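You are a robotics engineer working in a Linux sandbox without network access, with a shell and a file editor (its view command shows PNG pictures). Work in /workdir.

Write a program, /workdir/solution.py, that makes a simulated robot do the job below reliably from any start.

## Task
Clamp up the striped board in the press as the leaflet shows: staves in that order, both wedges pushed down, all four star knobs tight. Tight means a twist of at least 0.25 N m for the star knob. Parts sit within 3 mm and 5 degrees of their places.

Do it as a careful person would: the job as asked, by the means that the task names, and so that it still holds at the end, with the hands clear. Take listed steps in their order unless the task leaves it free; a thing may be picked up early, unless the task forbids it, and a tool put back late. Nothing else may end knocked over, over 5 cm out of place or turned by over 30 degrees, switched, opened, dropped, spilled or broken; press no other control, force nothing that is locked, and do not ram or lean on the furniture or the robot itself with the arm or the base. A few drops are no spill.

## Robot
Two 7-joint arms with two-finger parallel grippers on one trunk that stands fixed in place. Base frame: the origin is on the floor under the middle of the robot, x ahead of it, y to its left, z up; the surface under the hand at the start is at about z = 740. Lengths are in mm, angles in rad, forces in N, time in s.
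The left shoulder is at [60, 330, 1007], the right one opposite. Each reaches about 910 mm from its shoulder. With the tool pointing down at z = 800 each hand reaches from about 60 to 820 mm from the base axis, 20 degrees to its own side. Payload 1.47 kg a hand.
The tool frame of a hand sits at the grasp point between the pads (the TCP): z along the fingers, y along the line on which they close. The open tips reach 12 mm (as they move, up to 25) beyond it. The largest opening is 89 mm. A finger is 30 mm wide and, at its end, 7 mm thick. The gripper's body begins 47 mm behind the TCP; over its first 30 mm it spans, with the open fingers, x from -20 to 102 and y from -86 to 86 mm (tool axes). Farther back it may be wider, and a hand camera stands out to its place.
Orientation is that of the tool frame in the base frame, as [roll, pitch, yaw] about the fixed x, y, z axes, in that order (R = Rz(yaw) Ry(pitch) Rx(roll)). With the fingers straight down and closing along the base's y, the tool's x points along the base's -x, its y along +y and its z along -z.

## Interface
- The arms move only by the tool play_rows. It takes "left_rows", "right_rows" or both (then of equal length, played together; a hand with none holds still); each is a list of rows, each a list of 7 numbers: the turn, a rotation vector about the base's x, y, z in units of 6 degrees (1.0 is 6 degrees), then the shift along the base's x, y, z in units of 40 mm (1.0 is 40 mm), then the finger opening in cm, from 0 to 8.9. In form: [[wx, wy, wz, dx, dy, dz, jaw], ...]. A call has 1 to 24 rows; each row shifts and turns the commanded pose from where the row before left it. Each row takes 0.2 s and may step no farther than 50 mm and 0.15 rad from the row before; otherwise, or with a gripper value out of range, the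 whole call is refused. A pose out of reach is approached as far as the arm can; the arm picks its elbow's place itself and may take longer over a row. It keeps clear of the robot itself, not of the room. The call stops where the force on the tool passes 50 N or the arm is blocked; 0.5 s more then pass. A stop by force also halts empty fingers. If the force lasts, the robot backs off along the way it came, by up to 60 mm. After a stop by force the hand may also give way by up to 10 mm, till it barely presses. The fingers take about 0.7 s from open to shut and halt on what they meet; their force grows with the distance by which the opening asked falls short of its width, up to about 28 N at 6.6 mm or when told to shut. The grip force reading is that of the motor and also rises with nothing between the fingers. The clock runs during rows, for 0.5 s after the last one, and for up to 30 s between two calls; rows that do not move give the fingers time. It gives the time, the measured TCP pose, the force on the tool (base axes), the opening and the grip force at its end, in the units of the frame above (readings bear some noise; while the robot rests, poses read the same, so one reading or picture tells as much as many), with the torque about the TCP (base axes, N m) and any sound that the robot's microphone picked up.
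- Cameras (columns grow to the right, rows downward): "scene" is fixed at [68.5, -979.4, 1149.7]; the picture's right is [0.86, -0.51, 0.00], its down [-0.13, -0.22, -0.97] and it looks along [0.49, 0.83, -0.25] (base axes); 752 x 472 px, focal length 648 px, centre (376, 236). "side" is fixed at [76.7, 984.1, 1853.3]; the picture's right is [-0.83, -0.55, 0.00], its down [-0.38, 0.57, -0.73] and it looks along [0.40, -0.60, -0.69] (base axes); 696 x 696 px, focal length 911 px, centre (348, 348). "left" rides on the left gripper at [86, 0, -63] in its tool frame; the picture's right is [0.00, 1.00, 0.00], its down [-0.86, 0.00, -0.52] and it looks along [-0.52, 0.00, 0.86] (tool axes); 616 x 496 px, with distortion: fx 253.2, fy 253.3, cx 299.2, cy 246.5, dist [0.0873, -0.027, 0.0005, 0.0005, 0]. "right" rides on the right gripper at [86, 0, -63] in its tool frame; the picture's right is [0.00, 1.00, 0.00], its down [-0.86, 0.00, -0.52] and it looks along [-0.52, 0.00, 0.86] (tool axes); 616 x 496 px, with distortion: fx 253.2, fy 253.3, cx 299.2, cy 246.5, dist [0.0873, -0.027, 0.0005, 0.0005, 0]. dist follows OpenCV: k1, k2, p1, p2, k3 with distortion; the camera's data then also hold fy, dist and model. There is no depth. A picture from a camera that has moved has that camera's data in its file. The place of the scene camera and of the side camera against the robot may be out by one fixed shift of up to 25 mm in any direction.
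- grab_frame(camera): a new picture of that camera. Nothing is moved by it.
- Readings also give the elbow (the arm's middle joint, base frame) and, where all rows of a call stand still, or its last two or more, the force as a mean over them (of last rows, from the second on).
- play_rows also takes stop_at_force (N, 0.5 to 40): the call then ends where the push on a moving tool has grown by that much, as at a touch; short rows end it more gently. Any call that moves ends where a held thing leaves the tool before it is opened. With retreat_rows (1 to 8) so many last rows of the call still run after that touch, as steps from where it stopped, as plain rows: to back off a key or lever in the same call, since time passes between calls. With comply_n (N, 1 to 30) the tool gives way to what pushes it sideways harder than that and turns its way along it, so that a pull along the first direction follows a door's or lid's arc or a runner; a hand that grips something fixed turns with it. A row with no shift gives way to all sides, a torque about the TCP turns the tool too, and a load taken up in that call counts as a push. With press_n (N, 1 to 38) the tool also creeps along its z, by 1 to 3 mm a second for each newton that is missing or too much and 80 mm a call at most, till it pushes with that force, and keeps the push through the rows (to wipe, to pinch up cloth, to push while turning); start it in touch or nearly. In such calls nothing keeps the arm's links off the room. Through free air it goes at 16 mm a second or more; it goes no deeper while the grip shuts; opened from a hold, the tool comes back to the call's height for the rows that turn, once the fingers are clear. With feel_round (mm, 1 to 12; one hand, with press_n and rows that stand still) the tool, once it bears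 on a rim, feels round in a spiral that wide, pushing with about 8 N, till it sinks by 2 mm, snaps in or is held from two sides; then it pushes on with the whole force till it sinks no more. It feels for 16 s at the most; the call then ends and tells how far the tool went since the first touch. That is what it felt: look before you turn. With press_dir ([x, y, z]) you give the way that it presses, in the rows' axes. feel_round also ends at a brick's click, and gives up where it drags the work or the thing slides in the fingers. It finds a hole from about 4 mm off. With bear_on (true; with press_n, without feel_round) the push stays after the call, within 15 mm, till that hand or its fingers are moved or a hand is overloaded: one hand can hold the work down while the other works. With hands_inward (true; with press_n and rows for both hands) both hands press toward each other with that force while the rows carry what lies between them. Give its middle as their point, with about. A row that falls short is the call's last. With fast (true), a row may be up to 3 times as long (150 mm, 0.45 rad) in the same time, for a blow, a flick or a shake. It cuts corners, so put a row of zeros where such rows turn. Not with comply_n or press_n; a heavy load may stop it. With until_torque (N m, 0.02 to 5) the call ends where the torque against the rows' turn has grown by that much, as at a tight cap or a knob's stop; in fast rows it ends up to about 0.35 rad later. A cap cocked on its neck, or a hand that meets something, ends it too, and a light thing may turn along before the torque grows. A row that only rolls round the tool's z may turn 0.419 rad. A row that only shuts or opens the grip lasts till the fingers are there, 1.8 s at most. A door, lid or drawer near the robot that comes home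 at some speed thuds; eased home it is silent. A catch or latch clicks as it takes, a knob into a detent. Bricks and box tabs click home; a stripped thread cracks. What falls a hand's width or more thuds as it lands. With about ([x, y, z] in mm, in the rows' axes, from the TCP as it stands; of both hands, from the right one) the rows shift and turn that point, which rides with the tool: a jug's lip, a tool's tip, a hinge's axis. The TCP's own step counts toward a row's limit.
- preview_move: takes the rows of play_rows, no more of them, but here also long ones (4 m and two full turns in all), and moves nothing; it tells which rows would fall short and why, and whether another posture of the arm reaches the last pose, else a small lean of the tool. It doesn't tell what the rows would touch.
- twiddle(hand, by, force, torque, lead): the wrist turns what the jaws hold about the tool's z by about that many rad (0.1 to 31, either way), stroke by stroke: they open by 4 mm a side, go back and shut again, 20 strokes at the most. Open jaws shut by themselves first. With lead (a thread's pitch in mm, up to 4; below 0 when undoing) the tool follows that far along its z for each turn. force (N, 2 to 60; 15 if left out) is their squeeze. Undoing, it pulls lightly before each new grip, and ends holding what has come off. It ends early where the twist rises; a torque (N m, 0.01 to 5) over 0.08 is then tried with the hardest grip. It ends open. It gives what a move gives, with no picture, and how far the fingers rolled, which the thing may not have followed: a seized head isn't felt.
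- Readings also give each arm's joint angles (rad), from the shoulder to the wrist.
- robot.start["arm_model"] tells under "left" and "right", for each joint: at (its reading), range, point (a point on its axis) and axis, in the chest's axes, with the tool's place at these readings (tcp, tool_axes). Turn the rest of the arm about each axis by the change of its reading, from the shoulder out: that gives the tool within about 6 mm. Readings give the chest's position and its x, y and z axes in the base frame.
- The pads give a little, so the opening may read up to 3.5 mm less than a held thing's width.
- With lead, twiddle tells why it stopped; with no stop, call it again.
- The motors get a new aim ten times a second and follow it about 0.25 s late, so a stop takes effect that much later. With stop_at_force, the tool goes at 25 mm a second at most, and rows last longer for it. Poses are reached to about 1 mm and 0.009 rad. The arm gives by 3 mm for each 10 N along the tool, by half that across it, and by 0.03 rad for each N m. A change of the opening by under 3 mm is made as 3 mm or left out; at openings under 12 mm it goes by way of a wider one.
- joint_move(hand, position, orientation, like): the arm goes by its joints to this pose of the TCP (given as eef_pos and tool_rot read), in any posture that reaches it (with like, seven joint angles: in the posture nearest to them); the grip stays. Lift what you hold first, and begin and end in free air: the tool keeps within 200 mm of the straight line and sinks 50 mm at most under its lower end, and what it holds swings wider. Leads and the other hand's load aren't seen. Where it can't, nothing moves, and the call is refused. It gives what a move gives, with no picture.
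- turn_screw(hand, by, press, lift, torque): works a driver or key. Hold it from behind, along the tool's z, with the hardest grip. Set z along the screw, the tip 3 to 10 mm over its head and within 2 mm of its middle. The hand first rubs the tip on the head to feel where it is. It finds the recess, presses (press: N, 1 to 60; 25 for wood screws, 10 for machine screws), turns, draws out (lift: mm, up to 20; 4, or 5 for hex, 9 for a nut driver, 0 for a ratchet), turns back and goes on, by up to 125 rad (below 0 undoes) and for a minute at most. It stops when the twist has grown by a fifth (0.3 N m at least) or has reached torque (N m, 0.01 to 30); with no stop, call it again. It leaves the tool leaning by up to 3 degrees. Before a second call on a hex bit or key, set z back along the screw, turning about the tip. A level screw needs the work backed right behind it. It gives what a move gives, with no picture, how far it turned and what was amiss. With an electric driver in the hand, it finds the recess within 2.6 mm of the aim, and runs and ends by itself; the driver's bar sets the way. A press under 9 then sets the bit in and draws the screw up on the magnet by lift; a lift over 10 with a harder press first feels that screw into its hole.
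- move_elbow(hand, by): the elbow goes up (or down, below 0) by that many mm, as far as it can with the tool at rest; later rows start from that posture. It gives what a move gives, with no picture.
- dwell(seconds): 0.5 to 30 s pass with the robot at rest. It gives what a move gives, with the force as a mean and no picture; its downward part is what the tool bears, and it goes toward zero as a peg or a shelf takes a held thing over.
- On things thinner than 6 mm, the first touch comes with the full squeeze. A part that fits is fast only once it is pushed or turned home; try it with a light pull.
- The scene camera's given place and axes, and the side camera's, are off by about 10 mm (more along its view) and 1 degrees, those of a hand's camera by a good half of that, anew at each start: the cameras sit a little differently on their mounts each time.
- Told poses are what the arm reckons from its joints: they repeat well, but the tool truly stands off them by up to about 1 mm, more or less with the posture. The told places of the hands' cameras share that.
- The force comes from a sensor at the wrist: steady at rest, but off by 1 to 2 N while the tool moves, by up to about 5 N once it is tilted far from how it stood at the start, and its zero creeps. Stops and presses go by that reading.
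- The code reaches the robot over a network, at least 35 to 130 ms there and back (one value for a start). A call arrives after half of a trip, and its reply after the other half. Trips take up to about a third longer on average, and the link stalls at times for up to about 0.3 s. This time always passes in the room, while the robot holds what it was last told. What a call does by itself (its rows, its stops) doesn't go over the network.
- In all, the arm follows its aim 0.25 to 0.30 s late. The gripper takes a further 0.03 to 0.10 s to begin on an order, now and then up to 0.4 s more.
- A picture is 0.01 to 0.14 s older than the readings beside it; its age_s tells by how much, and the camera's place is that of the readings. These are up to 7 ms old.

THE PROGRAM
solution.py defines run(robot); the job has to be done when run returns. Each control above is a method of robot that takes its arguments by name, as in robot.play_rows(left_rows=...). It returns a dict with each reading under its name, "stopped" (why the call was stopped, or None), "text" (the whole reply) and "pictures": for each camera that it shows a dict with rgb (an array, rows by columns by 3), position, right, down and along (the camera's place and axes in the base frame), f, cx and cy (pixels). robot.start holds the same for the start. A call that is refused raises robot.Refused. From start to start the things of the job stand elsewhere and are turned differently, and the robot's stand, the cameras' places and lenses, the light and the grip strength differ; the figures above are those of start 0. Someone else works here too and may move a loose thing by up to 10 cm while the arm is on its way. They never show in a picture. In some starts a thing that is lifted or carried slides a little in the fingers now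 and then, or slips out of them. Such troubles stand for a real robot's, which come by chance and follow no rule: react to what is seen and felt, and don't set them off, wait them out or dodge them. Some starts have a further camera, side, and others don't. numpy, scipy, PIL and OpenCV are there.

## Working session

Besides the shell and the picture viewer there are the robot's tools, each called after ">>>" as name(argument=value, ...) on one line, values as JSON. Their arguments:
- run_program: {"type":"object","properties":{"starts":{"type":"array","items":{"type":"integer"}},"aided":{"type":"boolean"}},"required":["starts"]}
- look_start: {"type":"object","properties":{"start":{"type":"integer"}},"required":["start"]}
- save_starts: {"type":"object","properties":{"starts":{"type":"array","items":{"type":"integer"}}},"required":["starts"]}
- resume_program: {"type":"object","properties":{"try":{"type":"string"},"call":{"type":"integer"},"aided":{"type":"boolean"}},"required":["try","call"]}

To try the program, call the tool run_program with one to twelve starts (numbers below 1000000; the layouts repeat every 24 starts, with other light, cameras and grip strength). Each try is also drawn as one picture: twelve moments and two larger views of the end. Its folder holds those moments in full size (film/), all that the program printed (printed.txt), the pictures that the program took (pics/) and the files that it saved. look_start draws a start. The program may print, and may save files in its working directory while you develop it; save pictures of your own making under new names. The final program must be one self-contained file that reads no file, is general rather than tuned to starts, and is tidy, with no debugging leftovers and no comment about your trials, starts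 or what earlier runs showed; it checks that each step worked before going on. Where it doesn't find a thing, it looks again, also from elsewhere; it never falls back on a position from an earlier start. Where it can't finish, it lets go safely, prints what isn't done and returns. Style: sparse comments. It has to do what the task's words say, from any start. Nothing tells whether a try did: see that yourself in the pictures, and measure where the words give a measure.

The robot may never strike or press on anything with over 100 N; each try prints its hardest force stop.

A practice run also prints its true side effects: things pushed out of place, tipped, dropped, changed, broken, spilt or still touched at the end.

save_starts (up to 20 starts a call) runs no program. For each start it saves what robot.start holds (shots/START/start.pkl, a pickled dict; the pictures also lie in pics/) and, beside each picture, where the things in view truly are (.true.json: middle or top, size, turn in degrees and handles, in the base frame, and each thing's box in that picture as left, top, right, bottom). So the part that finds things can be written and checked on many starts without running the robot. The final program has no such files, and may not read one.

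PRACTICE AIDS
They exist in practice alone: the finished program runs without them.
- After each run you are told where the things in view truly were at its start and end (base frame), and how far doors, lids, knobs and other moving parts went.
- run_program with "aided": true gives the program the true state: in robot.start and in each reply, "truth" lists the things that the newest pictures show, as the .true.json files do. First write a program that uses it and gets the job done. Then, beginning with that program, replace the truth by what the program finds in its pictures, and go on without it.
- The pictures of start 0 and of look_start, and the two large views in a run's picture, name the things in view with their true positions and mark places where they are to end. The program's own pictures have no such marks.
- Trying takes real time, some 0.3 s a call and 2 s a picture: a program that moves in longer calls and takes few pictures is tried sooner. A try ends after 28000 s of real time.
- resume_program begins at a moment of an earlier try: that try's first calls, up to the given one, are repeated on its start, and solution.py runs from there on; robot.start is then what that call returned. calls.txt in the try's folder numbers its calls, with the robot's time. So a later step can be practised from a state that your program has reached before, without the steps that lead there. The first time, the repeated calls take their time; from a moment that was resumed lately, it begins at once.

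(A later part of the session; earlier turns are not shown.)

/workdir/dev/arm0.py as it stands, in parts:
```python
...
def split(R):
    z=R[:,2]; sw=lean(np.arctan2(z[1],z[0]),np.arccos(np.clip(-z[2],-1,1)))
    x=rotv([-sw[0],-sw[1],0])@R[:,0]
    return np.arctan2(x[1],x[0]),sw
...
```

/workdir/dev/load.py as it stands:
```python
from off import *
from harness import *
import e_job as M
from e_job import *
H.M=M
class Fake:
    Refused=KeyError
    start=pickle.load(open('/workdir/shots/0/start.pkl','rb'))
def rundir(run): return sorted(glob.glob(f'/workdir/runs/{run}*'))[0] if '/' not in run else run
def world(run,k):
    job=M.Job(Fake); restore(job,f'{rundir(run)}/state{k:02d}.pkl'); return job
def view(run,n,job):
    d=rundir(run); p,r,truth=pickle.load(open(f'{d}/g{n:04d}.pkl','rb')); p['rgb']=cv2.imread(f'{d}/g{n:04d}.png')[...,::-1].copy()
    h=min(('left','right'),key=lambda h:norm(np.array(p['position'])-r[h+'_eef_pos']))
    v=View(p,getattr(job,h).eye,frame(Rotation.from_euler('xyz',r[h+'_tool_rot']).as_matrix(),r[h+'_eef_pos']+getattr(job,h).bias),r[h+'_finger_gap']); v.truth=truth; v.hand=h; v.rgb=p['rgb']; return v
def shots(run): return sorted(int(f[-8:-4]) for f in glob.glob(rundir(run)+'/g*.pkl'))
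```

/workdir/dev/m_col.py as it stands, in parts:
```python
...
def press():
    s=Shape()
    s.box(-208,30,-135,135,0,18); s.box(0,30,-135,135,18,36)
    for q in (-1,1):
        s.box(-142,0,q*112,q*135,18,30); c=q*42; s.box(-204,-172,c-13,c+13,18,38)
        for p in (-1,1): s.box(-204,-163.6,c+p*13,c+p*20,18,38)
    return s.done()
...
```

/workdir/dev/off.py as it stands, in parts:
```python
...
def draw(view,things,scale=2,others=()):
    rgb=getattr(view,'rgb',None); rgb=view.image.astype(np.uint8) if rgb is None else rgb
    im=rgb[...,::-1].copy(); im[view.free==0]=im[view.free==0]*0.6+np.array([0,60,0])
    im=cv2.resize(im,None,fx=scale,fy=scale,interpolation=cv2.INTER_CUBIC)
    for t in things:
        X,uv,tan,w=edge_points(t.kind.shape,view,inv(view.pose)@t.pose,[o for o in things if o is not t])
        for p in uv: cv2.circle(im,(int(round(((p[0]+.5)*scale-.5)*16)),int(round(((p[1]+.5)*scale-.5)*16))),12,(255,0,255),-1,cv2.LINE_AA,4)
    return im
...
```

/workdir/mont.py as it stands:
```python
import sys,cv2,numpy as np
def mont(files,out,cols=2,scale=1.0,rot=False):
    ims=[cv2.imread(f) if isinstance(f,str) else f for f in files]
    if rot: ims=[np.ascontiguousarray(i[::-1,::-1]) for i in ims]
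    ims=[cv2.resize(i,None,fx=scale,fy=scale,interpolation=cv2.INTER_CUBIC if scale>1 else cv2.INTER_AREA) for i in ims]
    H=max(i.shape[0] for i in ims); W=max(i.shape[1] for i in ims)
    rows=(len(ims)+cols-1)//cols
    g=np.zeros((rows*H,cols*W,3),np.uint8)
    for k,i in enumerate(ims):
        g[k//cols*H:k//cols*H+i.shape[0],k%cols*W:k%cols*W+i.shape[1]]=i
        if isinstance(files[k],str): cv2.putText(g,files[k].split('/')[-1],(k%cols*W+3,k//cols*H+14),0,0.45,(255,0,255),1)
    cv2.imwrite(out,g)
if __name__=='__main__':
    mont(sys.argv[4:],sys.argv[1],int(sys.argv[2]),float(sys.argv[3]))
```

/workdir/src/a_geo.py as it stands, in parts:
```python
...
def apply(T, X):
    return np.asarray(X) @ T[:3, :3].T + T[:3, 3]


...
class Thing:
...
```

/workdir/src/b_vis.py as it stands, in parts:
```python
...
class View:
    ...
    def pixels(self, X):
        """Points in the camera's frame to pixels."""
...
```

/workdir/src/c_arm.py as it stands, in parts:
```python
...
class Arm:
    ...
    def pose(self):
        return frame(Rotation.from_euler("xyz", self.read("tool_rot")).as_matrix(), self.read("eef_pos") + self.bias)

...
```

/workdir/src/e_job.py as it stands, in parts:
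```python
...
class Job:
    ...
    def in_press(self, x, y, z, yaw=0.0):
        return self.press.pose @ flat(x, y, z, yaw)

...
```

>>> run_program(starts=[146,149,150,151,152,157,159,161,163,165,166,167], aided=true)

```text
start 146: the program ran to its end; ended at 1377 s after 856 calls; force stops 0; side effects: none; picture: runs/022_start146/film.png
truly, at the start (base frame, mm): walnut stave middle [333.0, 236.0, 751.0], turned 100.0 degrees; ash stave middle [753.0, 361.0, 751.0], turned -69.0 degrees; padauk stave middle [557.0, 409.0, 751.0], turned 94.0 degrees; walnut stave middle [658.0, 323.0, 751.0], turned -89.0 degrees; padauk stave middle [516.0, 320.0, 751.0], turned -91.0 degrees; ash stave middle [604.0, 350.0, 751.0], turned -90.0 degrees; walnut stave middle [399.0, -179.0, 751.0], turned -175.0 degrees; yellow wedge middle [555.0, -179.0, 765.0], turned -146.0 degrees; blue clamping bar middle [374.0, -35.0, 751.0], turned 135.0 degrees; yellow wedge middle [665.0, -443.0, 765.0], turned -152.0 degrees; blue clamping bar middle [716.0, -176.0, 751.0], turned -90.0 degrees; star knob middle [671.0, -293.0, 771.0], turned -93.0 degrees; star knob middle [668.0, -363.0, 771.0], turned -93.0 degrees; star knob middle [741.0, -296.0, 771.0], turned -93.0 degrees; star knob middle [738.0, -366.0, 771.0], turned -93.0 degrees; knob holder middle [657.0, -328.0, 755.0], turned -93.0 degrees
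truly, at the end (base frame, mm): walnut stave middle [593.0, 50.0, 769.0], turned 90.0 degrees; ash stave middle [697.0, 50.0, 769.0], turned -90.0 degrees; padauk stave middle [640.0, 51.0, 769.0], turned -90.0 degrees; walnut stave middle [721.0, 49.0, 769.0], turned 90.0 degrees; padauk stave middle [674.0, 48.0, 769.0], turned -90.0 degrees; ash stave middle [617.0, 50.0, 769.0], turned 90.0 degrees; walnut stave middle [657.0, 49.0, 769.0], turned 90.0 degrees; yellow wedge middle [568.0, 93.0, 784.0], turned -90.0 degrees; blue clamping bar middle [648.0, 144.0, 791.0], turned -90.0 degrees; yellow wedge middle [568.0, 9.0, 784.0], turned -90.0 degrees; blue clamping bar middle [647.0, -44.0, 791.0], turned -90.0 degrees; star knob middle [549.0, 145.0, 813.0], turned 90.0 degrees; star knob middle [745.0, 145.0, 813.0], turned -93.0 degrees; star knob middle [549.0, -45.0, 813.0], turned 49.0 degrees; star knob middle [745.0, -45.0, 813.0], turned -41.0 degrees; cell cover middle [440.0, -860.0, 751.0], turned -90.0 degrees
4 the walnut is not in its place; done

start 149: the program ran to its end; ended at 1160 s after 815 calls; force stops 0; side effects: none; picture: runs/022_start149/film.png
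truly, at the start (base frame, mm): walnut stave middle [707.0, 458.0, 751.0], turned -83.0 degrees; ash stave middle [793.0, 372.0, 751.0], turned 98.0 degrees; padauk stave middle [373.0, 317.0, 751.0], turned 11.0 degrees; walnut stave middle [628.0, 442.0, 751.0], turned -85.0 degrees; padauk stave middle [423.0, 523.0, 751.0], turned 157.0 degrees; ash stave middle [573.0, 438.0, 751.0], turned -93.0 degrees; walnut stave middle [352.0, -154.0, 751.0], turned 167.0 degrees; yellow wedge middle [552.0, -122.0, 765.0], turned -93.0 degrees; blue clamping bar middle [424.0, 117.0, 751.0], turned -13.0 degrees; yellow wedge middle [481.0, -42.0, 765.0], turned -148.0 degrees; blue clamping bar middle [684.0, -346.0, 751.0], turned -99.0 degrees; star knob middle [754.0, -179.0, 771.0], turned -99.0 degrees; star knob middle [743.0, -248.0, 771.0], turned -99.0 degrees; star knob middle [823.0, -190.0, 771.0], turned -99.0 degrees; star knob middle [812.0, -259.0, 771.0], turned -99.0 degrees; cell cover middle [440.0, -760.0, 751.0], turned -90.0 degrees
truly, at the end (base frame, mm): walnut stave middle [721.0, 149.0, 769.0], turned -90.0 degrees; ash stave middle [617.0, 150.0, 769.0], turned -90.0 degrees; padauk stave middle [640.0, 149.0, 769.0], turned 90.0 degrees; walnut stave middle [657.0, 150.0, 769.0], turned -90.0 degrees; padauk stave middle [674.0, 150.0, 769.0], turned 90.0 degrees; ash stave middle [697.0, 149.0, 769.0], turned -90.0 degrees; walnut stave middle [593.0, 150.0, 769.0], turned 90.0 degrees; yellow wedge middle [568.0, 107.0, 784.0], turned -90.0 degrees; blue clamping bar middle [648.0, 55.0, 791.0], turned -90.0 degrees; yellow wedge middle [568.0, 192.0, 784.0], turned -90.0 degrees; blue clamping bar middle [646.0, 244.0, 791.0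], turned -90.0 degrees; star knob middle [754.0, -179.0, 771.0], turned -99.0 degrees; star knob middle [549.0, 55.0, 813.0], turned -107.0 degrees; star knob middle [428.0, 61.0, 751.0], turned 28.0 degrees; star knob middle [745.0, 55.0, 813.0], turned -130.0 degrees; press leaflet middle [947.0, 157.0, 873.0], turned -88.0 degrees
15 the knob did not go onto its stud; 18 the knob did not go down its thread; 18 the knob did not go down its thread; 18 the knob did not go down its thread; 18 the knob did not go down its thread; 18 the knob did not go down its thread; 18 the knob did not go down its thread; 18 the knob did not go down its thread;

start 150: the program ran to its end; ended at 1203 s after 862 calls; force stops 0; side effects: none; picture: runs/022_start150/film.png
truly, at the start (base frame, mm): walnut stave middle [720.0, 389.0, 751.0], turned -75.0 degrees; ash stave middle [809.0, 313.0, 751.0], turned -95.0 degrees; padauk stave middle [534.0, 381.0, 751.0], turned -100.0 degrees; walnut stave middle [658.0, 350.0, 751.0], turned -90.0 degrees; padauk stave middle [374.0, 154.0, 751.0], turned -150.0 degrees; ash stave middle [612.0, 367.0, 751.0], turned -91.0 degrees; walnut stave middle [446.0, -200.0, 751.0], turned 158.0 degrees; yellow wedge middle [841.0, -238.0, 765.0], turned 56.0 degrees; blue clamping bar middle [690.0, -168.0, 751.0], turned -105.0 degrees; yellow wedge middle [404.0, -331.0, 765.0], turned 16.0 degrees; blue clamping bar middle [357.0, 44.0, 751.0], turned -87.0 degrees; star knob middle [739.0, -328.0, 771.0], turned -83.0 degrees; star knob middle [747.0, -397.0, 771.0], turned -83.0 degrees; star knob middle [809.0, -319.0, 771.0], turned -83.0 degrees; star knob middle [817.0, -389.0, 771.0], turned -83.0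 degrees; cell cover middle [440.0, -860.0, 751.0], turned -90.0 degrees
truly, at the end (base frame, mm): walnut stave middle [721.0, 50.0, 769.0], turned 90.0 degrees; ash stave middle [617.0, 50.0, 769.0], turned -90.0 degrees; padauk stave middle [674.0, 50.0, 769.0], turned -90.0 degrees; walnut stave middle [657.0, 50.0, 769.0], turned -90.0 degrees; padauk stave middle [640.0, 49.0, 769.0], turned 90.0 degrees; ash stave middle [697.0, 50.0, 769.0], turned -90.0 degrees; walnut stave middle [593.0, 50.0, 769.0], turned 90.0 degrees; yellow wedge middle [568.0, 92.0, 785.0], turned -90.0 degrees; blue clamping bar middle [648.0, -45.0, 791.0], turned -90.0 degrees; yellow wedge middle [568.0, 8.0, 785.0], turned -90.0 degrees; blue clamping bar middle [648.0, 145.0, 791.0], turned -90.0 degrees; star knob middle [739.0, -328.0, 771.0], turned -83.0 degrees; star knob middle [549.0, -45.0, 813.0], turned -100.0 degrees; star knob middle [809.0, -319.0, 771.0], turned -83.0 degrees; star knob middle [745.0, -45.0, 813.0], turned -75.0 degrees; press leaflet middle [960.0, 9.0, 873.0], turned -91.0 degrees
16 the knob did not go down its thread; 16 the knob did not go down its thread; 16 the knob did not go down its thread; 16 the knob did not go down its thread; 18 the knob did not go down its thread; 18 the knob did not go down its thread; 18 the knob did not go down its thread; 18 the knob did not go down its thread; 18 the knob did not go down its thread; 18 the knob did not go down its thread; 18 the knob did not go down its thread;

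start 151: the program ran to its end; ended at 1412 s after 928 calls; force stops 0; side effects: none; picture: runs/022_start151/film.png
truly, at the start (base frame, mm): walnut stave middle [759.0, 337.0, 751.0], turned -89.0 degrees; ash stave middle [857.0, 372.0, 751.0], turned -76.0 degrees; padauk stave middle [558.0, 336.0, 751.0], turned -88.0 degrees; walnut stave middle [716.0, 334.0, 751.0], turned -90.0 degrees; padauk stave middle [412.0, 280.0, 751.0], turned -68.0 degrees; ash stave middle [608.0, 338.0, 751.0], turned -92.0 degrees; walnut stave middle [373.0, 42.0, 751.0], turned -107.0 degrees; yellow wedge middle [520.0, -255.0, 765.0], turned -5.0 degrees; blue clamping bar middle [691.0, -143.0, 751.0], turned -84.0 degrees; yellow wedge middle [547.0, -432.0, 765.0], turned 71.0 degrees; blue clamping bar middle [425.0, -231.0, 751.0], turned 165.0 degrees; star knob middle [685.0, -222.0, 771.0], turned -87.0 degrees; star knob middle [689.0, -292.0, 771.0], turned -87.0 degrees; star knob middle [755.0, -218.0, 771.0], turned -87.0 degrees; star knob middle [759.0, -288.0, 771.0], turned -87.0 degrees; cell cover middle [440.0, -860.0, 751.0], turned -90.0 degrees
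truly, at the end (base frame, mm): walnut stave middle [657.0, 49.0, 769.0], turned -90.0 degrees; ash stave middle [617.0, 51.0, 769.0], turned -90.0 degrees; padauk stave middle [674.0, 50.0, 769.0], turned -90.0 degrees; walnut stave middle [721.0, 49.0, 769.0], turned -90.0 degrees; padauk stave middle [640.0, 49.0, 769.0], turned -90.0 degrees; ash stave middle [697.0, 51.0, 769.0], turned -90.0 degrees; walnut stave middle [593.0, 51.0, 769.0], turned -90.0 degrees; yellow wedge middle [568.0, 9.0, 784.0], turned -90.0 degrees; blue clamping bar middle [648.0, -44.0, 791.0], turned -90.0 degrees; yellow wedge middle [568.0, 93.0, 784.0], turned -90.0 degrees; blue clamping bar middle [648.0, 145.0, 791.0], turned -90.0 degrees; star knob middle [745.0, 145.0, 813.0], turned -80.0 degrees; star knob middle [549.0, 145.0, 813.0], turned -33.0 degrees; star knob middle [745.0, -45.0, 813.0], turned -86.0 degrees; star knob middle [549.0, -45.0, 813.0], turned 91.0 degrees; cell cover middle [440.0, -860.0, 751.0], turned -90.0 degrees
5 the fingers met something on their way down; done

start 152: the program ran to its end; ended at 1367 s after 900 calls; force stops 0; side effects: none; picture: runs/022_start152/film.png
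truly, at the start (base frame, mm): walnut stave middle [490.0, 368.0, 751.0], turned 98.0 degrees; ash stave middle [802.0, 445.0, 751.0], turned 62.0 degrees; padauk stave middle [553.0, 408.0, 751.0], turned -86.0 degrees; walnut stave middle [679.0, 383.0, 751.0], turned -78.0 degrees; padauk stave middle [369.0, 343.0, 751.0], turned -119.0 degrees; ash stave middle [610.0, 406.0, 751.0], turned -93.0 degrees; walnut stave middle [466.0, -234.0, 751.0], turned 21.0 degrees; yellow wedge middle [444.0, 44.0, 765.0], turned 45.0 degrees; blue clamping bar middle [693.0, -93.0, 751.0], turned -84.0 degrees; yellow wedge middle [626.0, -394.0, 765.0], turned -142.0 degrees; blue clamping bar middle [670.0, -154.0, 751.0], turned -90.0 degrees; star knob middle [762.0, -233.0, 771.0], turned -83.0 degrees; star knob middle [770.0, -303.0, 771.0], turned -83.0 degrees; star knob middle [832.0, -225.0, 771.0], turned -83.0 degrees; star knob middle [840.0, -295.0, 771.0], turned -83.0 degrees; cell cover middle [440.0, -810.0, 751.0], turned -90.0 degrees
truly, at the end (base frame, mm): walnut stave middle [657.0, 99.0, 769.0], turned 90.0 degrees; ash stave middle [617.0, 100.0, 769.0], turned 90.0 degrees; padauk stave middle [674.0, 99.0, 769.0], turned -90.0 degrees; walnut stave middle [721.0, 99.0, 769.0], turned -90.0 degrees; padauk stave middle [640.0, 99.0, 769.0], turned -90.0 degrees; ash stave middle [697.0, 99.0, 769.0], turned -90.0 degrees; walnut stave middle [593.0, 99.0, 769.0], turned 90.0 degrees; yellow wedge middle [568.0, 142.0, 784.0], turned -90.0 degrees; blue clamping bar middle [648.0, 5.0, 791.0], turned -90.0 degrees; yellow wedge middle [568.0, 59.0, 784.0], turned -90.0 degrees; blue clamping bar middle [648.0, 195.0, 791.0], turned -90.0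 degrees; star knob middle [549.0, 5.0, 813.0], turned 51.0 degrees; star knob middle [549.0, 195.0, 813.0], turned -31.0 degrees; star knob middle [745.0, 5.0, 813.0], turned -86.0 degrees; star knob middle [745.0, 195.0, 813.0], turned -99.0 degrees; cell cover middle [440.0, -810.0, 751.0], turned -90.0 degrees
9 the wedge slipped out; done

start 157: the program ran to its end; ended at 1655 s after 1036 calls; force stops 0; side effects: none; picture: runs/022_start157/film.png
truly, at the start (base frame, mm): walnut stave middle [704.0, 338.0, 751.0], turned -85.0 degrees; ash stave middle [821.0, 435.0, 751.0], turned -94.0 degrees; padauk stave middle [524.0, 433.0, 751.0], turned -93.0 degrees; walnut stave middle [658.0, 350.0, 751.0], turned -90.0 degrees; padauk stave middle [428.0, 280.0, 751.0], turned 72.0 degrees; ash stave middle [593.0, 388.0, 751.0], turned -102.0 degrees; walnut stave middle [351.0, -165.0, 751.0], turned 142.0 degrees; yellow wedge middle [581.0, -129.0, 765.0], turned -110.0 degrees; blue clamping bar middle [850.0, -305.0, 751.0], turned -2.0 degrees; yellow wedge middle [635.0, -395.0, 765.0], turned -98.0 degrees; blue clamping bar middle [692.0, -190.0, 751.0], turned -85.0 degrees; star knob middle [663.0, -264.0, 771.0], turned -88.0 degrees; star knob middle [665.0, -334.0, 771.0], turned -88.0 degrees; star knob middle [733.0, -262.0, 771.0], turned -88.0 degrees; star knob middle [735.0, -332.0, 771.0], turned -88.0 degrees; cell cover middle [440.0, -860.0, 751.0], turned -90.0 degrees
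truly, at the end (base frame, mm): walnut stave middle [721.0, 49.0, 769.0], turned 90.0 degrees; ash stave middle [617.0, 50.0, 769.0], turned -90.0 degrees; padauk stave middle [674.0, 49.0, 769.0], turned 90.0 degrees; walnut stave middle [657.0, 49.0, 769.0], turned -90.0 degrees; padauk stave middle [640.0, 51.0, 769.0], turned -90.0 degrees; ash stave middle [697.0, 50.0, 769.0], turned -90.0 degrees; walnut stave middle [593.0, 49.0, 769.0], turned 90.0 degrees; yellow wedge middle [568.0, 93.0, 784.0], turned -90.0 degrees; blue clamping bar middle [647.0, 145.0, 791.0], turned -90.0 degrees; yellow wedge middle [568.0, 8.0, 784.0], turned -90.0 degrees; blue clamping bar middle [648.0, -44.0, 791.0], turned -90.0 degrees; star knob middle [745.0, 145.0, 813.0], turned -99.0 degrees; star knob middle [549.0, 145.0, 813.0], turned 145.0 degrees; star knob middle [745.0, -45.0, 813.0], turned -75.0 degrees; star knob middle [549.0, -45.0, 813.0], turned -100.0 degrees; cell cover middle [440.0, -860.0, 751.0], turned -90.0 degrees
3 the padauk slipped out; 7 the fingers did not close on the walnut; 7 the walnut slipped out; 12 the bar did not go over the studs; done

start 159: the program ran to its end; ended at 2115 s after 1222 calls; force stops 0; side effects: none; picture: runs/022_start159/film.png
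truly, at the start (base frame, mm): walnut stave middle [706.0, 400.0, 751.0], turned -90.0 degrees; ash stave middle [751.0, 380.0, 751.0], turned -88.0 degrees; padauk stave middle [814.0, 381.0, 751.0], turned -90.0 degrees; walnut stave middle [657.0, 416.0, 751.0], turned 89.0 degrees; padauk stave middle [387.0, 424.0, 751.0], turned -23.0 degrees; ash stave middle [603.0, 405.0, 751.0], turned -89.0 degrees; walnut stave middle [489.0, -227.0, 751.0], turned -86.0 degrees; yellow wedge middle [776.0, -80.0, 765.0], turned -74.0 degrees; blue clamping bar middle [426.0, -144.0, 751.0], turned 172.0 degrees; yellow wedge middle [841.0, -369.0, 765.0], turned 155.0 degrees; blue clamping bar middle [650.0, -136.0, 751.0], turned -89.0 degrees; star knob middle [680.0, -229.0, 771.0], turned -90.0 degrees; star knob middle [680.0, -299.0, 771.0], turned -90.0 degrees; star knob middle [750.0, -228.0, 771.0], turned -90.0 degrees; star knob middle [750.0, -298.0, 771.0], turned -90.0 degrees; cell cover middle [440.0, -810.0, 751.0], turned -90.0 degrees
truly, at the end (base frame, mm): walnut stave middle [657.0, 99.0, 769.0], turned -90.0 degrees; ash stave middle [617.0, 100.0, 769.0], turned 90.0 degrees; padauk stave middle [640.0, 100.0, 769.0], turned -90.0 degrees; walnut stave middle [721.0, 100.0, 769.0], turned 90.0 degrees; padauk stave middle [674.0, 100.0, 769.0], turned -90.0 degrees; ash stave middle [697.0, 99.0, 769.0], turned -90.0 degrees; walnut stave middle [593.0, 101.0, 769.0], turned -90.0 degrees; yellow wedge middle [568.0, 59.0, 784.0], turned -90.0 degrees; blue clamping bar middle [648.0, 195.0, 791.0], turned -90.0 degrees; yellow wedge middle [568.0, 143.0, 784.0], turned -90.0 degrees; blue clamping bar middle [648.0, 6.0, 791.0],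 turned -90.0 degrees; star knob middle [745.0, 195.0, 813.0], turned -34.0 degrees; star knob middle [549.0, 195.0, 813.0], turned -22.0 degrees; star knob middle [745.0, 5.0, 813.0], turned -122.0 degrees; star knob middle [549.0, 5.0, 813.0], turned 1.0 degrees; cell cover middle [440.0, -810.0, 751.0], turned -90.0 degrees
5 no padauk could be picked up; 5 the fingers did not close on the padauk; 18 the knob did not go down its thread; 18 the knob did not go down its thread; 18 the knob did not go down its thread; done

start 161: the program ran to its end; ended at 1191 s after 811 calls; force stops 0; side effects: none; picture: runs/022_start161/film.png
truly, at the start (base frame, mm): walnut stave middle [693.0, 441.0, 751.0], turned -89.0 degrees; ash stave middle [843.0, 421.0, 751.0], turned -59.0 degrees; padauk stave middle [430.0, 203.0, 751.0], turned 177.0 degrees; walnut stave middle [409.0, 412.0, 751.0], turned -166.0 degrees; padauk stave middle [392.0, 298.0, 751.0], turned -17.0 degrees; ash stave middle [635.0, 373.0, 751.0], turned -95.0 degrees; walnut stave middle [384.0, -159.0, 751.0], turned 87.0 degrees; yellow wedge middle [392.0, 25.0, 765.0], turned -69.0 degrees; blue clamping bar middle [710.0, -108.0, 751.0], turned -85.0 degrees; yellow wedge middle [483.0, -27.0, 765.0], turned -146.0 degrees; blue clamping bar middle [748.0, -456.0, 751.0], turned 69.0 degrees; star knob middle [724.0, -260.0, 771.0], turned -104.0 degrees; star knob middle [707.0, -328.0, 771.0], turned -104.0 degrees; star knob middle [791.0, -277.0, 771.0], turned -104.0 degrees; star knob middle [774.0, -345.0, 771.0], turned -104.0 degrees; knob holder middle [703.0, -291.0, 755.0], turned -104.0 degrees
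truly, at the end (base frame, mm): walnut stave middle [721.0, 48.0, 769.0], turned 90.0 degrees; ash stave middle [617.0, 50.0, 769.0], turned 90.0 degrees; padauk stave middle [674.0, 49.0, 769.0], turned 90.0 degrees; walnut stave middle [657.0, 48.0, 769.0], turned -90.0 degrees; padauk stave middle [640.0, 51.0, 769.0], turned -90.0 degrees; ash stave middle [697.0, 50.0, 769.0], turned -90.0 degrees; walnut stave middle [593.0, 50.0, 769.0], turned 90.0 degrees; yellow wedge middle [568.0, 91.0, 785.0], turned -90.0 degrees; blue clamping bar middle [648.0, 145.0, 791.0], turned -90.0 degrees; yellow wedge middle [568.0, 7.0, 784.0], turned -90.0 degrees; blue clamping bar middle [648.0, -46.0, 791.0], turned 90.0 degrees; star knob middle [549.0, -45.0, 813.0], turned 48.0 degrees; star knob middle [707.0, -328.0, 771.0], turned -104.0 degrees; star knob middle [745.0, -45.0, 813.0], turned -160.0 degrees; star knob middle [774.0, -345.0, 771.0], turned -104.0 degrees; press leaflet middle [943.0, 59.0, 873.0], turned -90.0 degrees
1 the walnut slipped out; 16 the knob did not go down its thread; 18 the knob did not go down its thread; 18 the knob did not go down its thread; 18 the knob did not go down its thread; 18 the knob did not go down its thread; 18 the knob did not go down its thread; 18 the knob did not go down its thread; 18 the knob did not go down its thread;

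start 163: the program ran to its end; ended at 1399 s after 886 calls; force stops 0; side effects: none; picture: runs/022_start163/film.png
truly, at the start (base frame, mm): walnut stave middle [767.0, 448.0, 751.0], turned -110.0 degrees; ash stave middle [878.0, 474.0, 751.0], turned -95.0 degrees; padauk stave middle [384.0, 437.0, 751.0], turned -79.0 degrees; walnut stave middle [668.0, 495.0, 751.0], turned -93.0 degrees; padauk stave middle [518.0, 509.0, 751.0], turned 81.0 degrees; ash stave middle [601.0, 454.0, 751.0], turned -89.0 degrees; walnut stave middle [481.0, -191.0, 751.0], turned 90.0 degrees; yellow wedge middle [623.0, -375.0, 765.0], turned -89.0 degrees; blue clamping bar middle [625.0, -36.0, 751.0], turned -87.0 degrees; yellow wedge middle [368.0, -114.0, 765.0], turned 74.0 degrees; blue clamping bar middle [685.0, -110.0, 751.0], turned -96.0 degrees; star knob middle [677.0, -194.0, 771.0], turned -88.0 degrees; star knob middle [679.0, -264.0, 771.0], turned -88.0 degrees; star knob middle [747.0, -192.0, 771.0], turned -88.0 degrees; star knob middle [749.0, -262.0, 771.0], turned -88.0 degrees
truly, at the end (base frame, mm): walnut stave middle [657.0, 150.0, 769.0], turned -90.0 degrees; ash stave middle [617.0, 150.0, 769.0], turned 90.0 degrees; padauk stave middle [640.0, 149.0, 769.0], turned -90.0 degrees; walnut stave middle [721.0, 151.0, 769.0], turned 90.0 degrees; padauk stave middle [674.0, 150.0, 769.0], turned 90.0 degrees; ash stave middle [697.0, 149.0, 769.0], turned -90.0 degrees; walnut stave middle [593.0, 151.0, 769.0], turned 90.0 degrees; yellow wedge middle [568.0, 109.0, 784.0], turned -90.0 degrees; blue clamping bar middle [647.0, 55.0, 791.0], turned -90.0 degrees; yellow wedge middle [568.0, 192.0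, 784.0], turned -90.0 degrees; blue clamping bar middle [647.0, 245.0, 791.0], turned -90.0 degrees; star knob middle [745.0, 245.0, 813.0], turned -29.0 degrees; star knob middle [549.0, 245.0, 813.0], turned -121.0 degrees; star knob middle [745.0, 55.0, 813.0], turned -68.0 degrees; star knob middle [549.0, 55.0, 813.0], turned 147.0 degrees; cell cover middle [440.0, -760.0, 751.0], turned -90.0 degrees
1 the walnut is not in its place; done

start 165: the program ran to its end; ended at 964 s after 655 calls; force stops 0; side effects: none; picture: runs/022_start165/film.png
truly, at the start (base frame, mm): walnut stave middle [701.0, 372.0, 751.0], turned -90.0 degrees; ash stave middle [758.0, 386.0, 751.0], turned -84.0 degrees; padauk stave middle [503.0, 525.0, 751.0], turned -63.0 degrees; walnut stave middle [658.0, 398.0, 751.0], turned -90.0 degrees; padauk stave middle [456.0, 305.0, 751.0], turned -157.0 degrees; ash stave middle [603.0, 404.0, 751.0], turned -94.0 degrees; walnut stave middle [459.0, -15.0, 751.0], turned -87.0 degrees; yellow wedge middle [462.0, -168.0, 765.0], turned -142.0 degrees; blue clamping bar middle [604.0, -76.0, 751.0], turned 76.0 degrees; yellow wedge middle [376.0, -49.0, 765.0], turned -172.0 degrees; blue clamping bar middle [662.0, -158.0, 751.0], turned -90.0 degrees; star knob middle [797.0, -250.0, 771.0], turned -104.0 degrees; star knob middle [780.0, -318.0, 771.0], turned -104.0 degrees; star knob middle [865.0, -266.0, 771.0], turned -104.0 degrees; star knob middle [848.0, -334.0, 771.0], turned -104.0 degrees
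truly, at the end (base frame, mm): walnut stave middle [721.0, 99.0, 769.0], turned -90.0 degrees; ash stave middle [697.0, 99.0, 769.0], turned -90.0 degrees; padauk stave middle [674.0, 100.0, 769.0], turned -90.0 degrees; walnut stave middle [657.0, 100.0, 769.0], turned -90.0 degrees; padauk stave middle [640.0, 99.0, 769.0], turned -90.0 degrees; ash stave middle [617.0, 101.0, 769.0], turned -90.0 degrees; walnut stave middle [593.0, 100.0, 769.0], turned -90.0 degrees; yellow wedge middle [568.0, 58.0, 784.0], turned -90.0 degrees; blue clamping bar middle [647.0, 6.0, 791.0], turned 90.0 degrees; yellow wedge middle [568.0, 142.0, 784.0], turned -90.0 degrees; blue clamping bar middle [648.0, 195.0, 791.0], turned -90.0 degrees; star knob middle [745.0, 5.0, 813.0], turned -154.0 degrees; star knob middle [549.0, 5.0, 814.0], turned -37.0 degrees; star knob middle [865.0, -266.0, 771.0], turned -104.0 degrees; star knob middle [848.0, -334.0, 771.0], turned -104.0 degrees; press leaflet middle [916.0, 123.0, 873.0], turned -92.0 degrees
16 the knob did not go down its thread; 16 the knob did not go down its thread; 16 the knob did not go down its thread; 16 the knob did not go down its thread; 16 the knob did not go down its thread; 16 the knob did not go down its thread; 16 the knob did not go down its thread;

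start 166: the program ran to its end; ended at 1418 s after 919 calls; force stops 0; side effects: none; picture: runs/022_start166/film.png
truly, at the start (base frame, mm): walnut stave middle [620.0, 417.0, 751.0], turned 86.0 degrees; ash stave middle [838.0, 502.0, 751.0], turned 16.0 degrees; padauk stave middle [563.0, 433.0, 751.0], turned 92.0 degrees; walnut stave middle [678.0, 455.0, 751.0], turned -80.0 degrees; padauk stave middle [472.0, 458.0, 751.0], turned -81.0 degrees; ash stave middle [385.0, 258.0, 751.0], turned -92.0 degrees; walnut stave middle [498.0, -143.0, 751.0], turned -87.0 degrees; yellow wedge middle [421.0, -118.0, 765.0], turned -67.0 degrees; blue clamping bar middle [670.0, -32.0, 751.0], turned -89.0 degrees; yellow wedge middle [733.0, -363.0, 765.0], turned -99.0 degrees; blue clamping bar middle [689.0, -86.0, 751.0], turned -93.0 degrees; star knob middle [675.0, -162.0, 771.0], turned -90.0 degrees; star knob middle [675.0, -232.0, 771.0], turned -90.0 degrees; star knob middle [745.0, -163.0, 771.0], turned -90.0 degrees; star knob middle [745.0, -233.0, 771.0], turned -90.0 degrees; knob holder middle [663.0, -197.0, 755.0], turned -90.0 degrees
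truly, at the end (base frame, mm): walnut stave middle [657.0, 149.0, 769.0], turned 90.0 degrees; ash stave middle [617.0, 151.0, 769.0], turned -90.0 degrees; padauk stave middle [640.0, 149.0, 769.0], turned -90.0 degrees; walnut stave middle [721.0, 150.0, 769.0], turned -90.0 degrees; padauk stave middle [674.0, 149.0, 769.0], turned -90.0 degrees; ash stave middle [697.0, 149.0, 769.0], turned -90.0 degrees; walnut stave middle [593.0, 150.0, 769.0], turned -90.0 degrees; yellow wedge middle [568.0, 191.0, 784.0], turned -90.0 degrees; blue clamping bar middle [647.0, 245.0, 791.0], turned -90.0 degrees; yellow wedge middle [568.0, 108.0, 784.0], turned -90.0 degrees; blue clamping bar middle [647.0, 55.0, 791.0], turned -90.0 degrees; star knob middle [549.0, 245.0, 813.0], turned 44.0 degrees; star knob middle [745.0, 245.0, 813.0], turned -27.0 degrees; star knob middle [745.0, 55.0, 813.0], turned -177.0 degrees; star knob middle [549.0, 55.0, 813.0], turned 4.0 degrees; cell cover middle [440.0, -760.0, 751.0], turned -90.0 degrees
2 the fingers did not close on the ash; 3 the stave came down on something; 12 the bar slipped out; done

start 167: the program ran to its end; ended at 1027 s after 681 calls; force stops 0; side effects: none; picture: runs/022_start167/film.png
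truly, at the start (base frame, mm): walnut stave middle [728.0, 346.0, 751.0], turned 96.0 degrees; ash stave middle [838.0, 470.0, 751.0], turned -104.0 degrees; padauk stave middle [482.0, 296.0, 751.0], turned 77.0 degrees; walnut stave middle [665.0, 374.0, 751.0], turned -91.0 degrees; padauk stave middle [610.0, 438.0, 751.0], turned -94.0 degrees; ash stave middle [399.0, 267.0, 751.0], turned 95.0 degrees; walnut stave middle [364.0, -12.0, 751.0], turned 131.0 degrees; yellow wedge middle [482.0, -1.0, 765.0], turned 178.0 degrees; blue clamping bar middle [658.0, -86.0, 751.0], turned -80.0 degrees; yellow wedge middle [455.0, -178.0, 765.0], turned -147.0 degrees; blue clamping bar middle [670.0, -154.0, 751.0], turned -90.0 degrees; star knob middle [800.0, -280.0, 771.0], turned -118.0 degrees; star knob middle [767.0, -342.0, 771.0], turned -118.0 degrees; star knob middle [862.0, -313.0, 771.0], turned -118.0 degrees; star knob middle [829.0, -374.0, 771.0], turned -118.0 degrees; cell cover middle [440.0, -810.0, 751.0], turned -90.0 degrees
truly, at the end (base frame, mm): walnut stave middle [721.0, 99.0, 769.0], turned 90.0 degrees; ash stave middle [617.0, 100.0, 769.0], turned -90.0 degrees; padauk stave middle [640.0, 98.0, 769.0], turned 90.0 degrees; walnut stave middle [657.0, 100.0, 769.0], turned -90.0 degrees; padauk stave middle [674.0, 99.0, 769.0], turned -90.0 degrees; ash stave middle [697.0, 99.0, 769.0], turned 90.0 degrees; walnut stave middle [593.0, 100.0, 769.0], turned 90.0 degrees; yellow wedge middle [568.0, 58.0, 784.0], turned -90.0 degrees; blue clamping bar middle [647.0, 195.0, 791.0], turned -90.0 degrees; yellow wedge middle [568.0, 142.0, 784.0], turned -90.0 degrees; blue clamping bar middle [648.0, 5.0, 791.0], turned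 -90.0 degrees; star knob middle [800.0, -280.0, 771.0], turned -118.0 degrees; star knob middle [549.0, 5.0, 814.0], turned -39.0 degrees; star knob middle [862.0, -313.0, 771.0], turned -118.0 degrees; star knob middle [745.0, 5.0, 813.0], turned -113.0 degrees; press leaflet middle [947.0, 93.0, 873.0], turned -92.0 degrees
16 the knob did not go down its thread; 16 the knob did not go down its thread; 16 the knob did not go down its thread; 16 the knob did not go down its thread; 16 the knob did not go down its thread; 16 the knob did not go down its thread; 16 the knob did not go down its thread;
```

```bash
cd /workdir; for d in runs/022*; do echo $(basename $d) $(grep -e ' knob 0' -e ' knob 1' $d/log.txt | grep -v -e found -e update -e located| awk '{printf "%s%s/%s/%s ", substr($5,1,4),"",$7,$4}' | cut -c1-330); done; for d in runs/016_start48 runs/016_start51 runs/017_start58; do echo $(basename $d) $(grep -e ' knob 0' -e ' knob 1' $d/log.txt | grep -v -e found -e update -e located| awk '{printf "%s%s/%s/%s ", substr($5,1,4),"",$7,$4}' | cut -c1-330); done
```

```text
022_start146 <-18/80.4/0.83 <-18/74.0/0.72 <14./81.8/0.81 <14./74.1/0.76 <-18/72.8/0.85 <14./74.3/0.77 <-18/80.4/0.69 <-18/74.2/0.85 <14./83.3/0.77 <14./74.1/0.76 <-18/74.2/0.68 <14./73.5/0.80
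022_start149 <-18/80.0/0.83 <-18/75.1/0.71 <14./83.7/0.76 <14./74.0/0.78 <-18/73.5/0.83 <14./76.2/0.71 <14./77.1/0.68 <14./76.7/0.70 <14./76.9/0.70 <14./76.5/0.73 <14./76.8/0.70 <14./76.8/0.69
022_start150 <-18/80.7/0.86 <-18/75.0/0.73 <14./83.4/0.78 <14./75.9/0.74 <14./75.5/0.76 <14./75.7/0.75 <14./76.0/0.75 <14./75.3/0.77 <-18/73.4/0.83 <14./76.1/0.74 <14./76.2/0.73 <14./76.2/0.74 <14./76.5/0.76 <14./76.3/0.75 <14./76.1/0.74 <14./76.6/0.72
022_start151 <-18/80.8/0.83 <-18/74.7/0.73 <15./82.5/0.78 <14./74.4/0.74 <-18/73.2/0.84 <14./73.9/0.79 <-18/80.1/0.67 <-18/74.7/0.82 <14./83.3/0.74 <14./73.6/0.78 <-18/74.5/0.74 <14./72.7/0.80
022_start152 <-18/80.6/0.84 <-18/74.4/0.76 <14./82.2/0.78 <14./75.4/0.74 <-18/73.0/0.84 <14./74.8/0.76 <-18/81.9/0.76 <-18/74.4/0.82 <13./82.4/0.77 <14./73.6/0.77 <-18/73.4/0.74 <14./72.8/0.85
022_start157 <-18/80.5/0.83 <-18/74.6/0.73 <14./82.3/0.78 <14./74.8/0.75 <-18/74.0/0.79 <14./75.2/0.76 <-18/80.4/0.69 <-18/75.1/0.82 <14./83.6/0.75 <14./73.5/0.76 <-18/73.5/0.70 <14./73.4/0.80
022_start159 <-18/80.6/0.80 <-18/74.2/0.77 <14./83.1/0.73 <14./75.1/0.75 <-18/73.8/0.84 <14./75.9/0.74 <14./75.4/0.72 <14./75.8/0.69 <14./75.3/0.71 <-18/82.8/0.68 <-18/73.9/0.84 <14./83.4/0.70 <14./73.9/0.74 <-18/73.6/0.70 <14./73.2/0.81
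022_start161 <-18/80.9/0.85 <-18/74.7/0.74 <14./83.0/0.78 <14./75.4/0.73 <14./75.0/0.76 <-18/73.1/0.84 <14./75.9/0.74 <14./75.7/0.76 <14./75.7/0.75 <14./76.3/0.72 <14./75.7/0.75 <14./75.6/0.76 <14./75.8/0.74
022_start163 <-18/80.4/0.85 <-18/75.1/0.73 <14./83.3/0.78 <14./73.7/0.76 <-18/73.9/0.81 <14./74.1/0.76 <-18/82.7/0.75 <-18/74.2/0.86 <14./82.6/0.78 <14./73.9/0.74 <-18/73.7/0.73 <14./73.3/0.82
022_start165 <-18/80.1/0.85 <-18/75.2/0.70 <14./83.3/0.74 <14./75.6/0.71 <14./75.5/0.72 <14./75.9/0.70 <14./75.5/0.72 <14./75.6/0.73 <14./75.5/0.73 <14./75.7/0.72
022_start166 <-18/79.7/0.81 <-18/74.4/0.72 <14./82.9/0.77 <14./74.0/0.74 <-18/74.3/0.84 <14./74.6/0.73 <-18/82.3/0.71 <-18/74.1/0.86 <14./83.5/0.70 <14./74.0/0.75 <-18/73.8/0.67 <14./73.3/0.82
022_start167 <-18/80.1/0.85 <-18/75.2/0.71 <14./85.1/0.67 <14./75.9/0.74 <14./76.2/0.71 <14./76.0/0.72 <14./76.4/0.71 <14./76.2/0.72 <14./76.4/0.71 <14./76.8/0.70
016_start48
016_start51 <-18/80.2/0.75 <14./81.0/0.75 <-18/80.5/0.83 <14./81.1/0.72
017_start58
```

```bash
cd /workdir; grep -e ' knob 0' -e STEP -e ' arc ' -e stroke -e started runs/022_start149/log.txt | grep -v -e found -e update | sed -n '14,60p' | cut -c1-120 | awk '!/stroke/ || ++n%3==0'; cat dev/off.py
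```

```text
 385  572.0 STEP 13 put on a front knob
 408  603.5 started <-182.6 -94.6 81.7 | -0.4 0.1 90.1>
 412  606.5 knob 0.83 <-181.5 -95.3 80.0 | 0.0 0.0 30.0> 80.30
 412  606.5 STEP 14 run it down
 412  606.5 arc right 4.71 <550.4 54.6 841.5 y173.1 t0.0>
 430  640.7 stroke 4.71 0.01 77.49
 445  673.5 stroke 4.71 0.05 74.67
 453  685.8 knob 0.71 <-181.9 -95.0 75.1 | 0.0 0.0 23.5> 73.80
 453  685.8 STEP 15 put on a back knob
 518  768.2 STEP 15 put on a back knob
 539  796.3 located knob 0.76 <428.6 60.5 752.8 | 0.0 0.0 -32.0>
 567  841.4 started <13.4 -96.5 80.2 | -0.2 -0.3 39.9>
 571  844.8 knob 0.76 <14.4 -95.3 83.7 | 0.0 0.0 39.5> 80.30
 571  844.8 STEP 16 run it down
 571  844.8 arc left 2.27 <743.5 52.6 843.0 y43.2 t16.0>
 585  872.2 stroke 2.27 -0.03 79.40
 600  894.4 stroke 2.27 -0.04 78.04
 615  917.4 stroke 2.27 -0.03 76.69
 630  939.9 stroke 2.27 -0.03 75.33
 645  960.9 stroke 2.27 -0.07 73.98
 666  995.7 stroke 2.19 0.25 72.64
 669  997.7 knob 0.78 <14.3 -95.0 74.0 | 0.0 0.0 51.4> 72.64
 669  997.7 STEP 17 tighten the front knob
 669  997.7 arc left 4.71 <550.4 54.6 835.0 y105.7 t0.0>
 721 1065.6 stroke 0.41 0.60 72.47
 724 1067.6 knob 0.83 <-182.4 -94.9 73.5 | 0.0 0.0 13.0> 72.47
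 724 1067.6 STEP 18 tighten the back knob
 724 1067.6 arc left 2.27 <743.5 52.6 835.4 y43.2 t16.0>
import sys,glob,pickle,re,time,json; sys.path[:0]=['/workdir/src','/workdir']
from b_vis import *
import b_vis
from mont import mont
np.set_printoptions(precision=2,suppress=True,linewidth=200)
def survey(run):
    m=pickle.load(open(f'/workdir/runs/{run}/meta.pkl','rb')); f=sorted(p for p in glob.glob(f'/workdir/runs/{run}/pics/*.png') if '/000_' not in p)
    eyes={'left':Eye(),'right':Eye()}; V=[]; th={}
    for e,p in zip(m,f):
        e['pic']['rgb']=cv2.imread(p)[...,::-1].copy(); h=e['hand']; v=View(e['pic'],eyes[h],frame(Rotation.from_euler('xyz',e['r'][h+'_tool_rot']).as_matrix(),e['r'][h+'_eef_pos']),e['r'][h+'_finger_gap']); v.hand=h; v.rgb=e['pic']['rgb']
        v.rep=frame(Rotation.from_euler('xyz',e['r'][h+'_tool_rot']).as_matrix(),e['r'][h+'_eef_pos']); V.append(v)
        for t in e['truth'] or []: th[(t['name'],tuple(t['centre']))]=t
    return V,list(th.values())
def draw(view,things,scale=2,others=()):
    rgb=getattr(view,'rgb',None); rgb=view.image.astype(np.uint8) if rgb is None else rgb
    im=rgb[...,::-1].copy(); im[view.free==0]=im[view.free==0]*0.6+np.array([0,60,0])
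    im=cv2.resize(im,None,fx=scale,fy=scale,interpolation=cv2.INTER_CUBIC)
    for t in things:
        X,uv,tan,w=edge_points(t.kind.shape,view,inv(view.pose)@t.pose,[o for o in things if o is not t])
        for p in uv: cv2.circle(im,(int(round(((p[0]+.5)*scale-.5)*16)),int(round(((p[1]+.5)*scale-.5)*16))),12,(255,0,255),-1,cv2.LINE_AA,4)
    return im
def xyz(T): return np.r_[T[:3,3],np.degrees(logv(T[:3,:3]))]
```

```bash
cd /workdir/dev; grep -e ' knob 0' ../runs/022_start149/log.txt | grep -v -e found -e update | tail -8 | cut -c1-80; cat > t_kh.py <<'E'
from load import *
ims=[]
for run,k,idx in (('022_start149',18,3),('022_start149',18,5),('022_start167',16,3),('022_start146',18,3),('022_start149',18,4),('022_start167',16,2)):
    job=world(run,k); L=[l.split() for l in open(rundir(run)+'/log.txt') if ' knob 0' in l and '|' in l and l.split()[2]=='knob'][idx]
    v=view(run,int(L[0]),job); P=job.in_press(float(L[4][1:]),float(L[5]),float(L[6]),rad(float(L[10][:-1])))
    c=[t for t in v.truth if 'knob' in t['name'] and norm(t['centre']-P[:3,3])<15]
    print(run,L[0],P[:3,3],c[0]['centre'],c[0]['yaw'],v.pose[:3,3]-P[:3,3],v.hand,job.press.at)
    im=draw(v,[t for t in job.things if t.kind is not KNOB]+[Thing(KNOB,P)],4); u,w=(v.pixels(apply(inv(v.pose),P[:3,3]))+.5)*4
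    ims.append(cv2.getRectSubPix(im,(480,480),(float(u),float(w))))
cv2.imwrite('../tmp/a.png',np.vstack([np.hstack(ims[:3]),np.hstack(ims[3:])]))
E
timeout 100 python t_kh.py
```

```text
 724 1067.6 knob 0.83 <-182.4 -94.9 73.5 | 0.0 0.0 13.0> 72.47
 735 1079.9 knob 0.71 <14.3 -94.6 76.2 | 0.0 0.0 50.7> 72.60
 746 1091.4 knob 0.68 <14.6 -94.7 77.1 | 0.0 0.0 51.3> 76.16
 759 1103.9 knob 0.70 <14.5 -94.6 76.7 | 0.0 0.0 -8.6> 77.05
 770 1115.0 knob 0.70 <14.6 -94.7 76.9 | 0.0 0.0 -8.1> 76.69
 793 1136.0 knob 0.73 <14.9 -95.1 76.5 | 0.0 0.0 50.3> 76.74
 805 1149.5 knob 0.70 <14.6 -94.6 76.8 | 0.0 0.0 -8.8> 76.49
 815 1159.7 knob 0.69 <14.7 -94.8 76.8 | 0.0 0.0 49.2> 76.73
022_start149 669 [745.7  55.4 814. ] [745.0, 55.0, 813.0] -129.0 [ 12.5 -63.4 146.8] left [731.  150.3 740. ]
022_start149 735 [745.7  55.8 816.2] [745.0, 55.0, 813.0] -129.0 [ 50.8  37.9 144.8] left [731.  150.3 740. ]
022_start167 606 [745.2   5.1 815.9] [745.0, 5.0, 813.0] -97.0 [ 48.  -18.8 155.6] right [730.3 100.6 740. ]
022_start146 619 [745.3 -45.2 814.1] [745.0, -45.0, 813.0] -41.0 [ 64.   -0.5 153.3] right [730.5  49.9 740. ]
022_start149 724 [549.   54.7 813.5] [549.0, 55.0, 813.0] -107.0 [  6.6  86.9 124.3] left [731.  150.3 740. ]
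022_start167 483 [745.1   5.8 825.1] [745.0, 5.0, 820.0] -51.0 [ 32.2  38.3 152.4] right [730.3 100.6 740. ]
```

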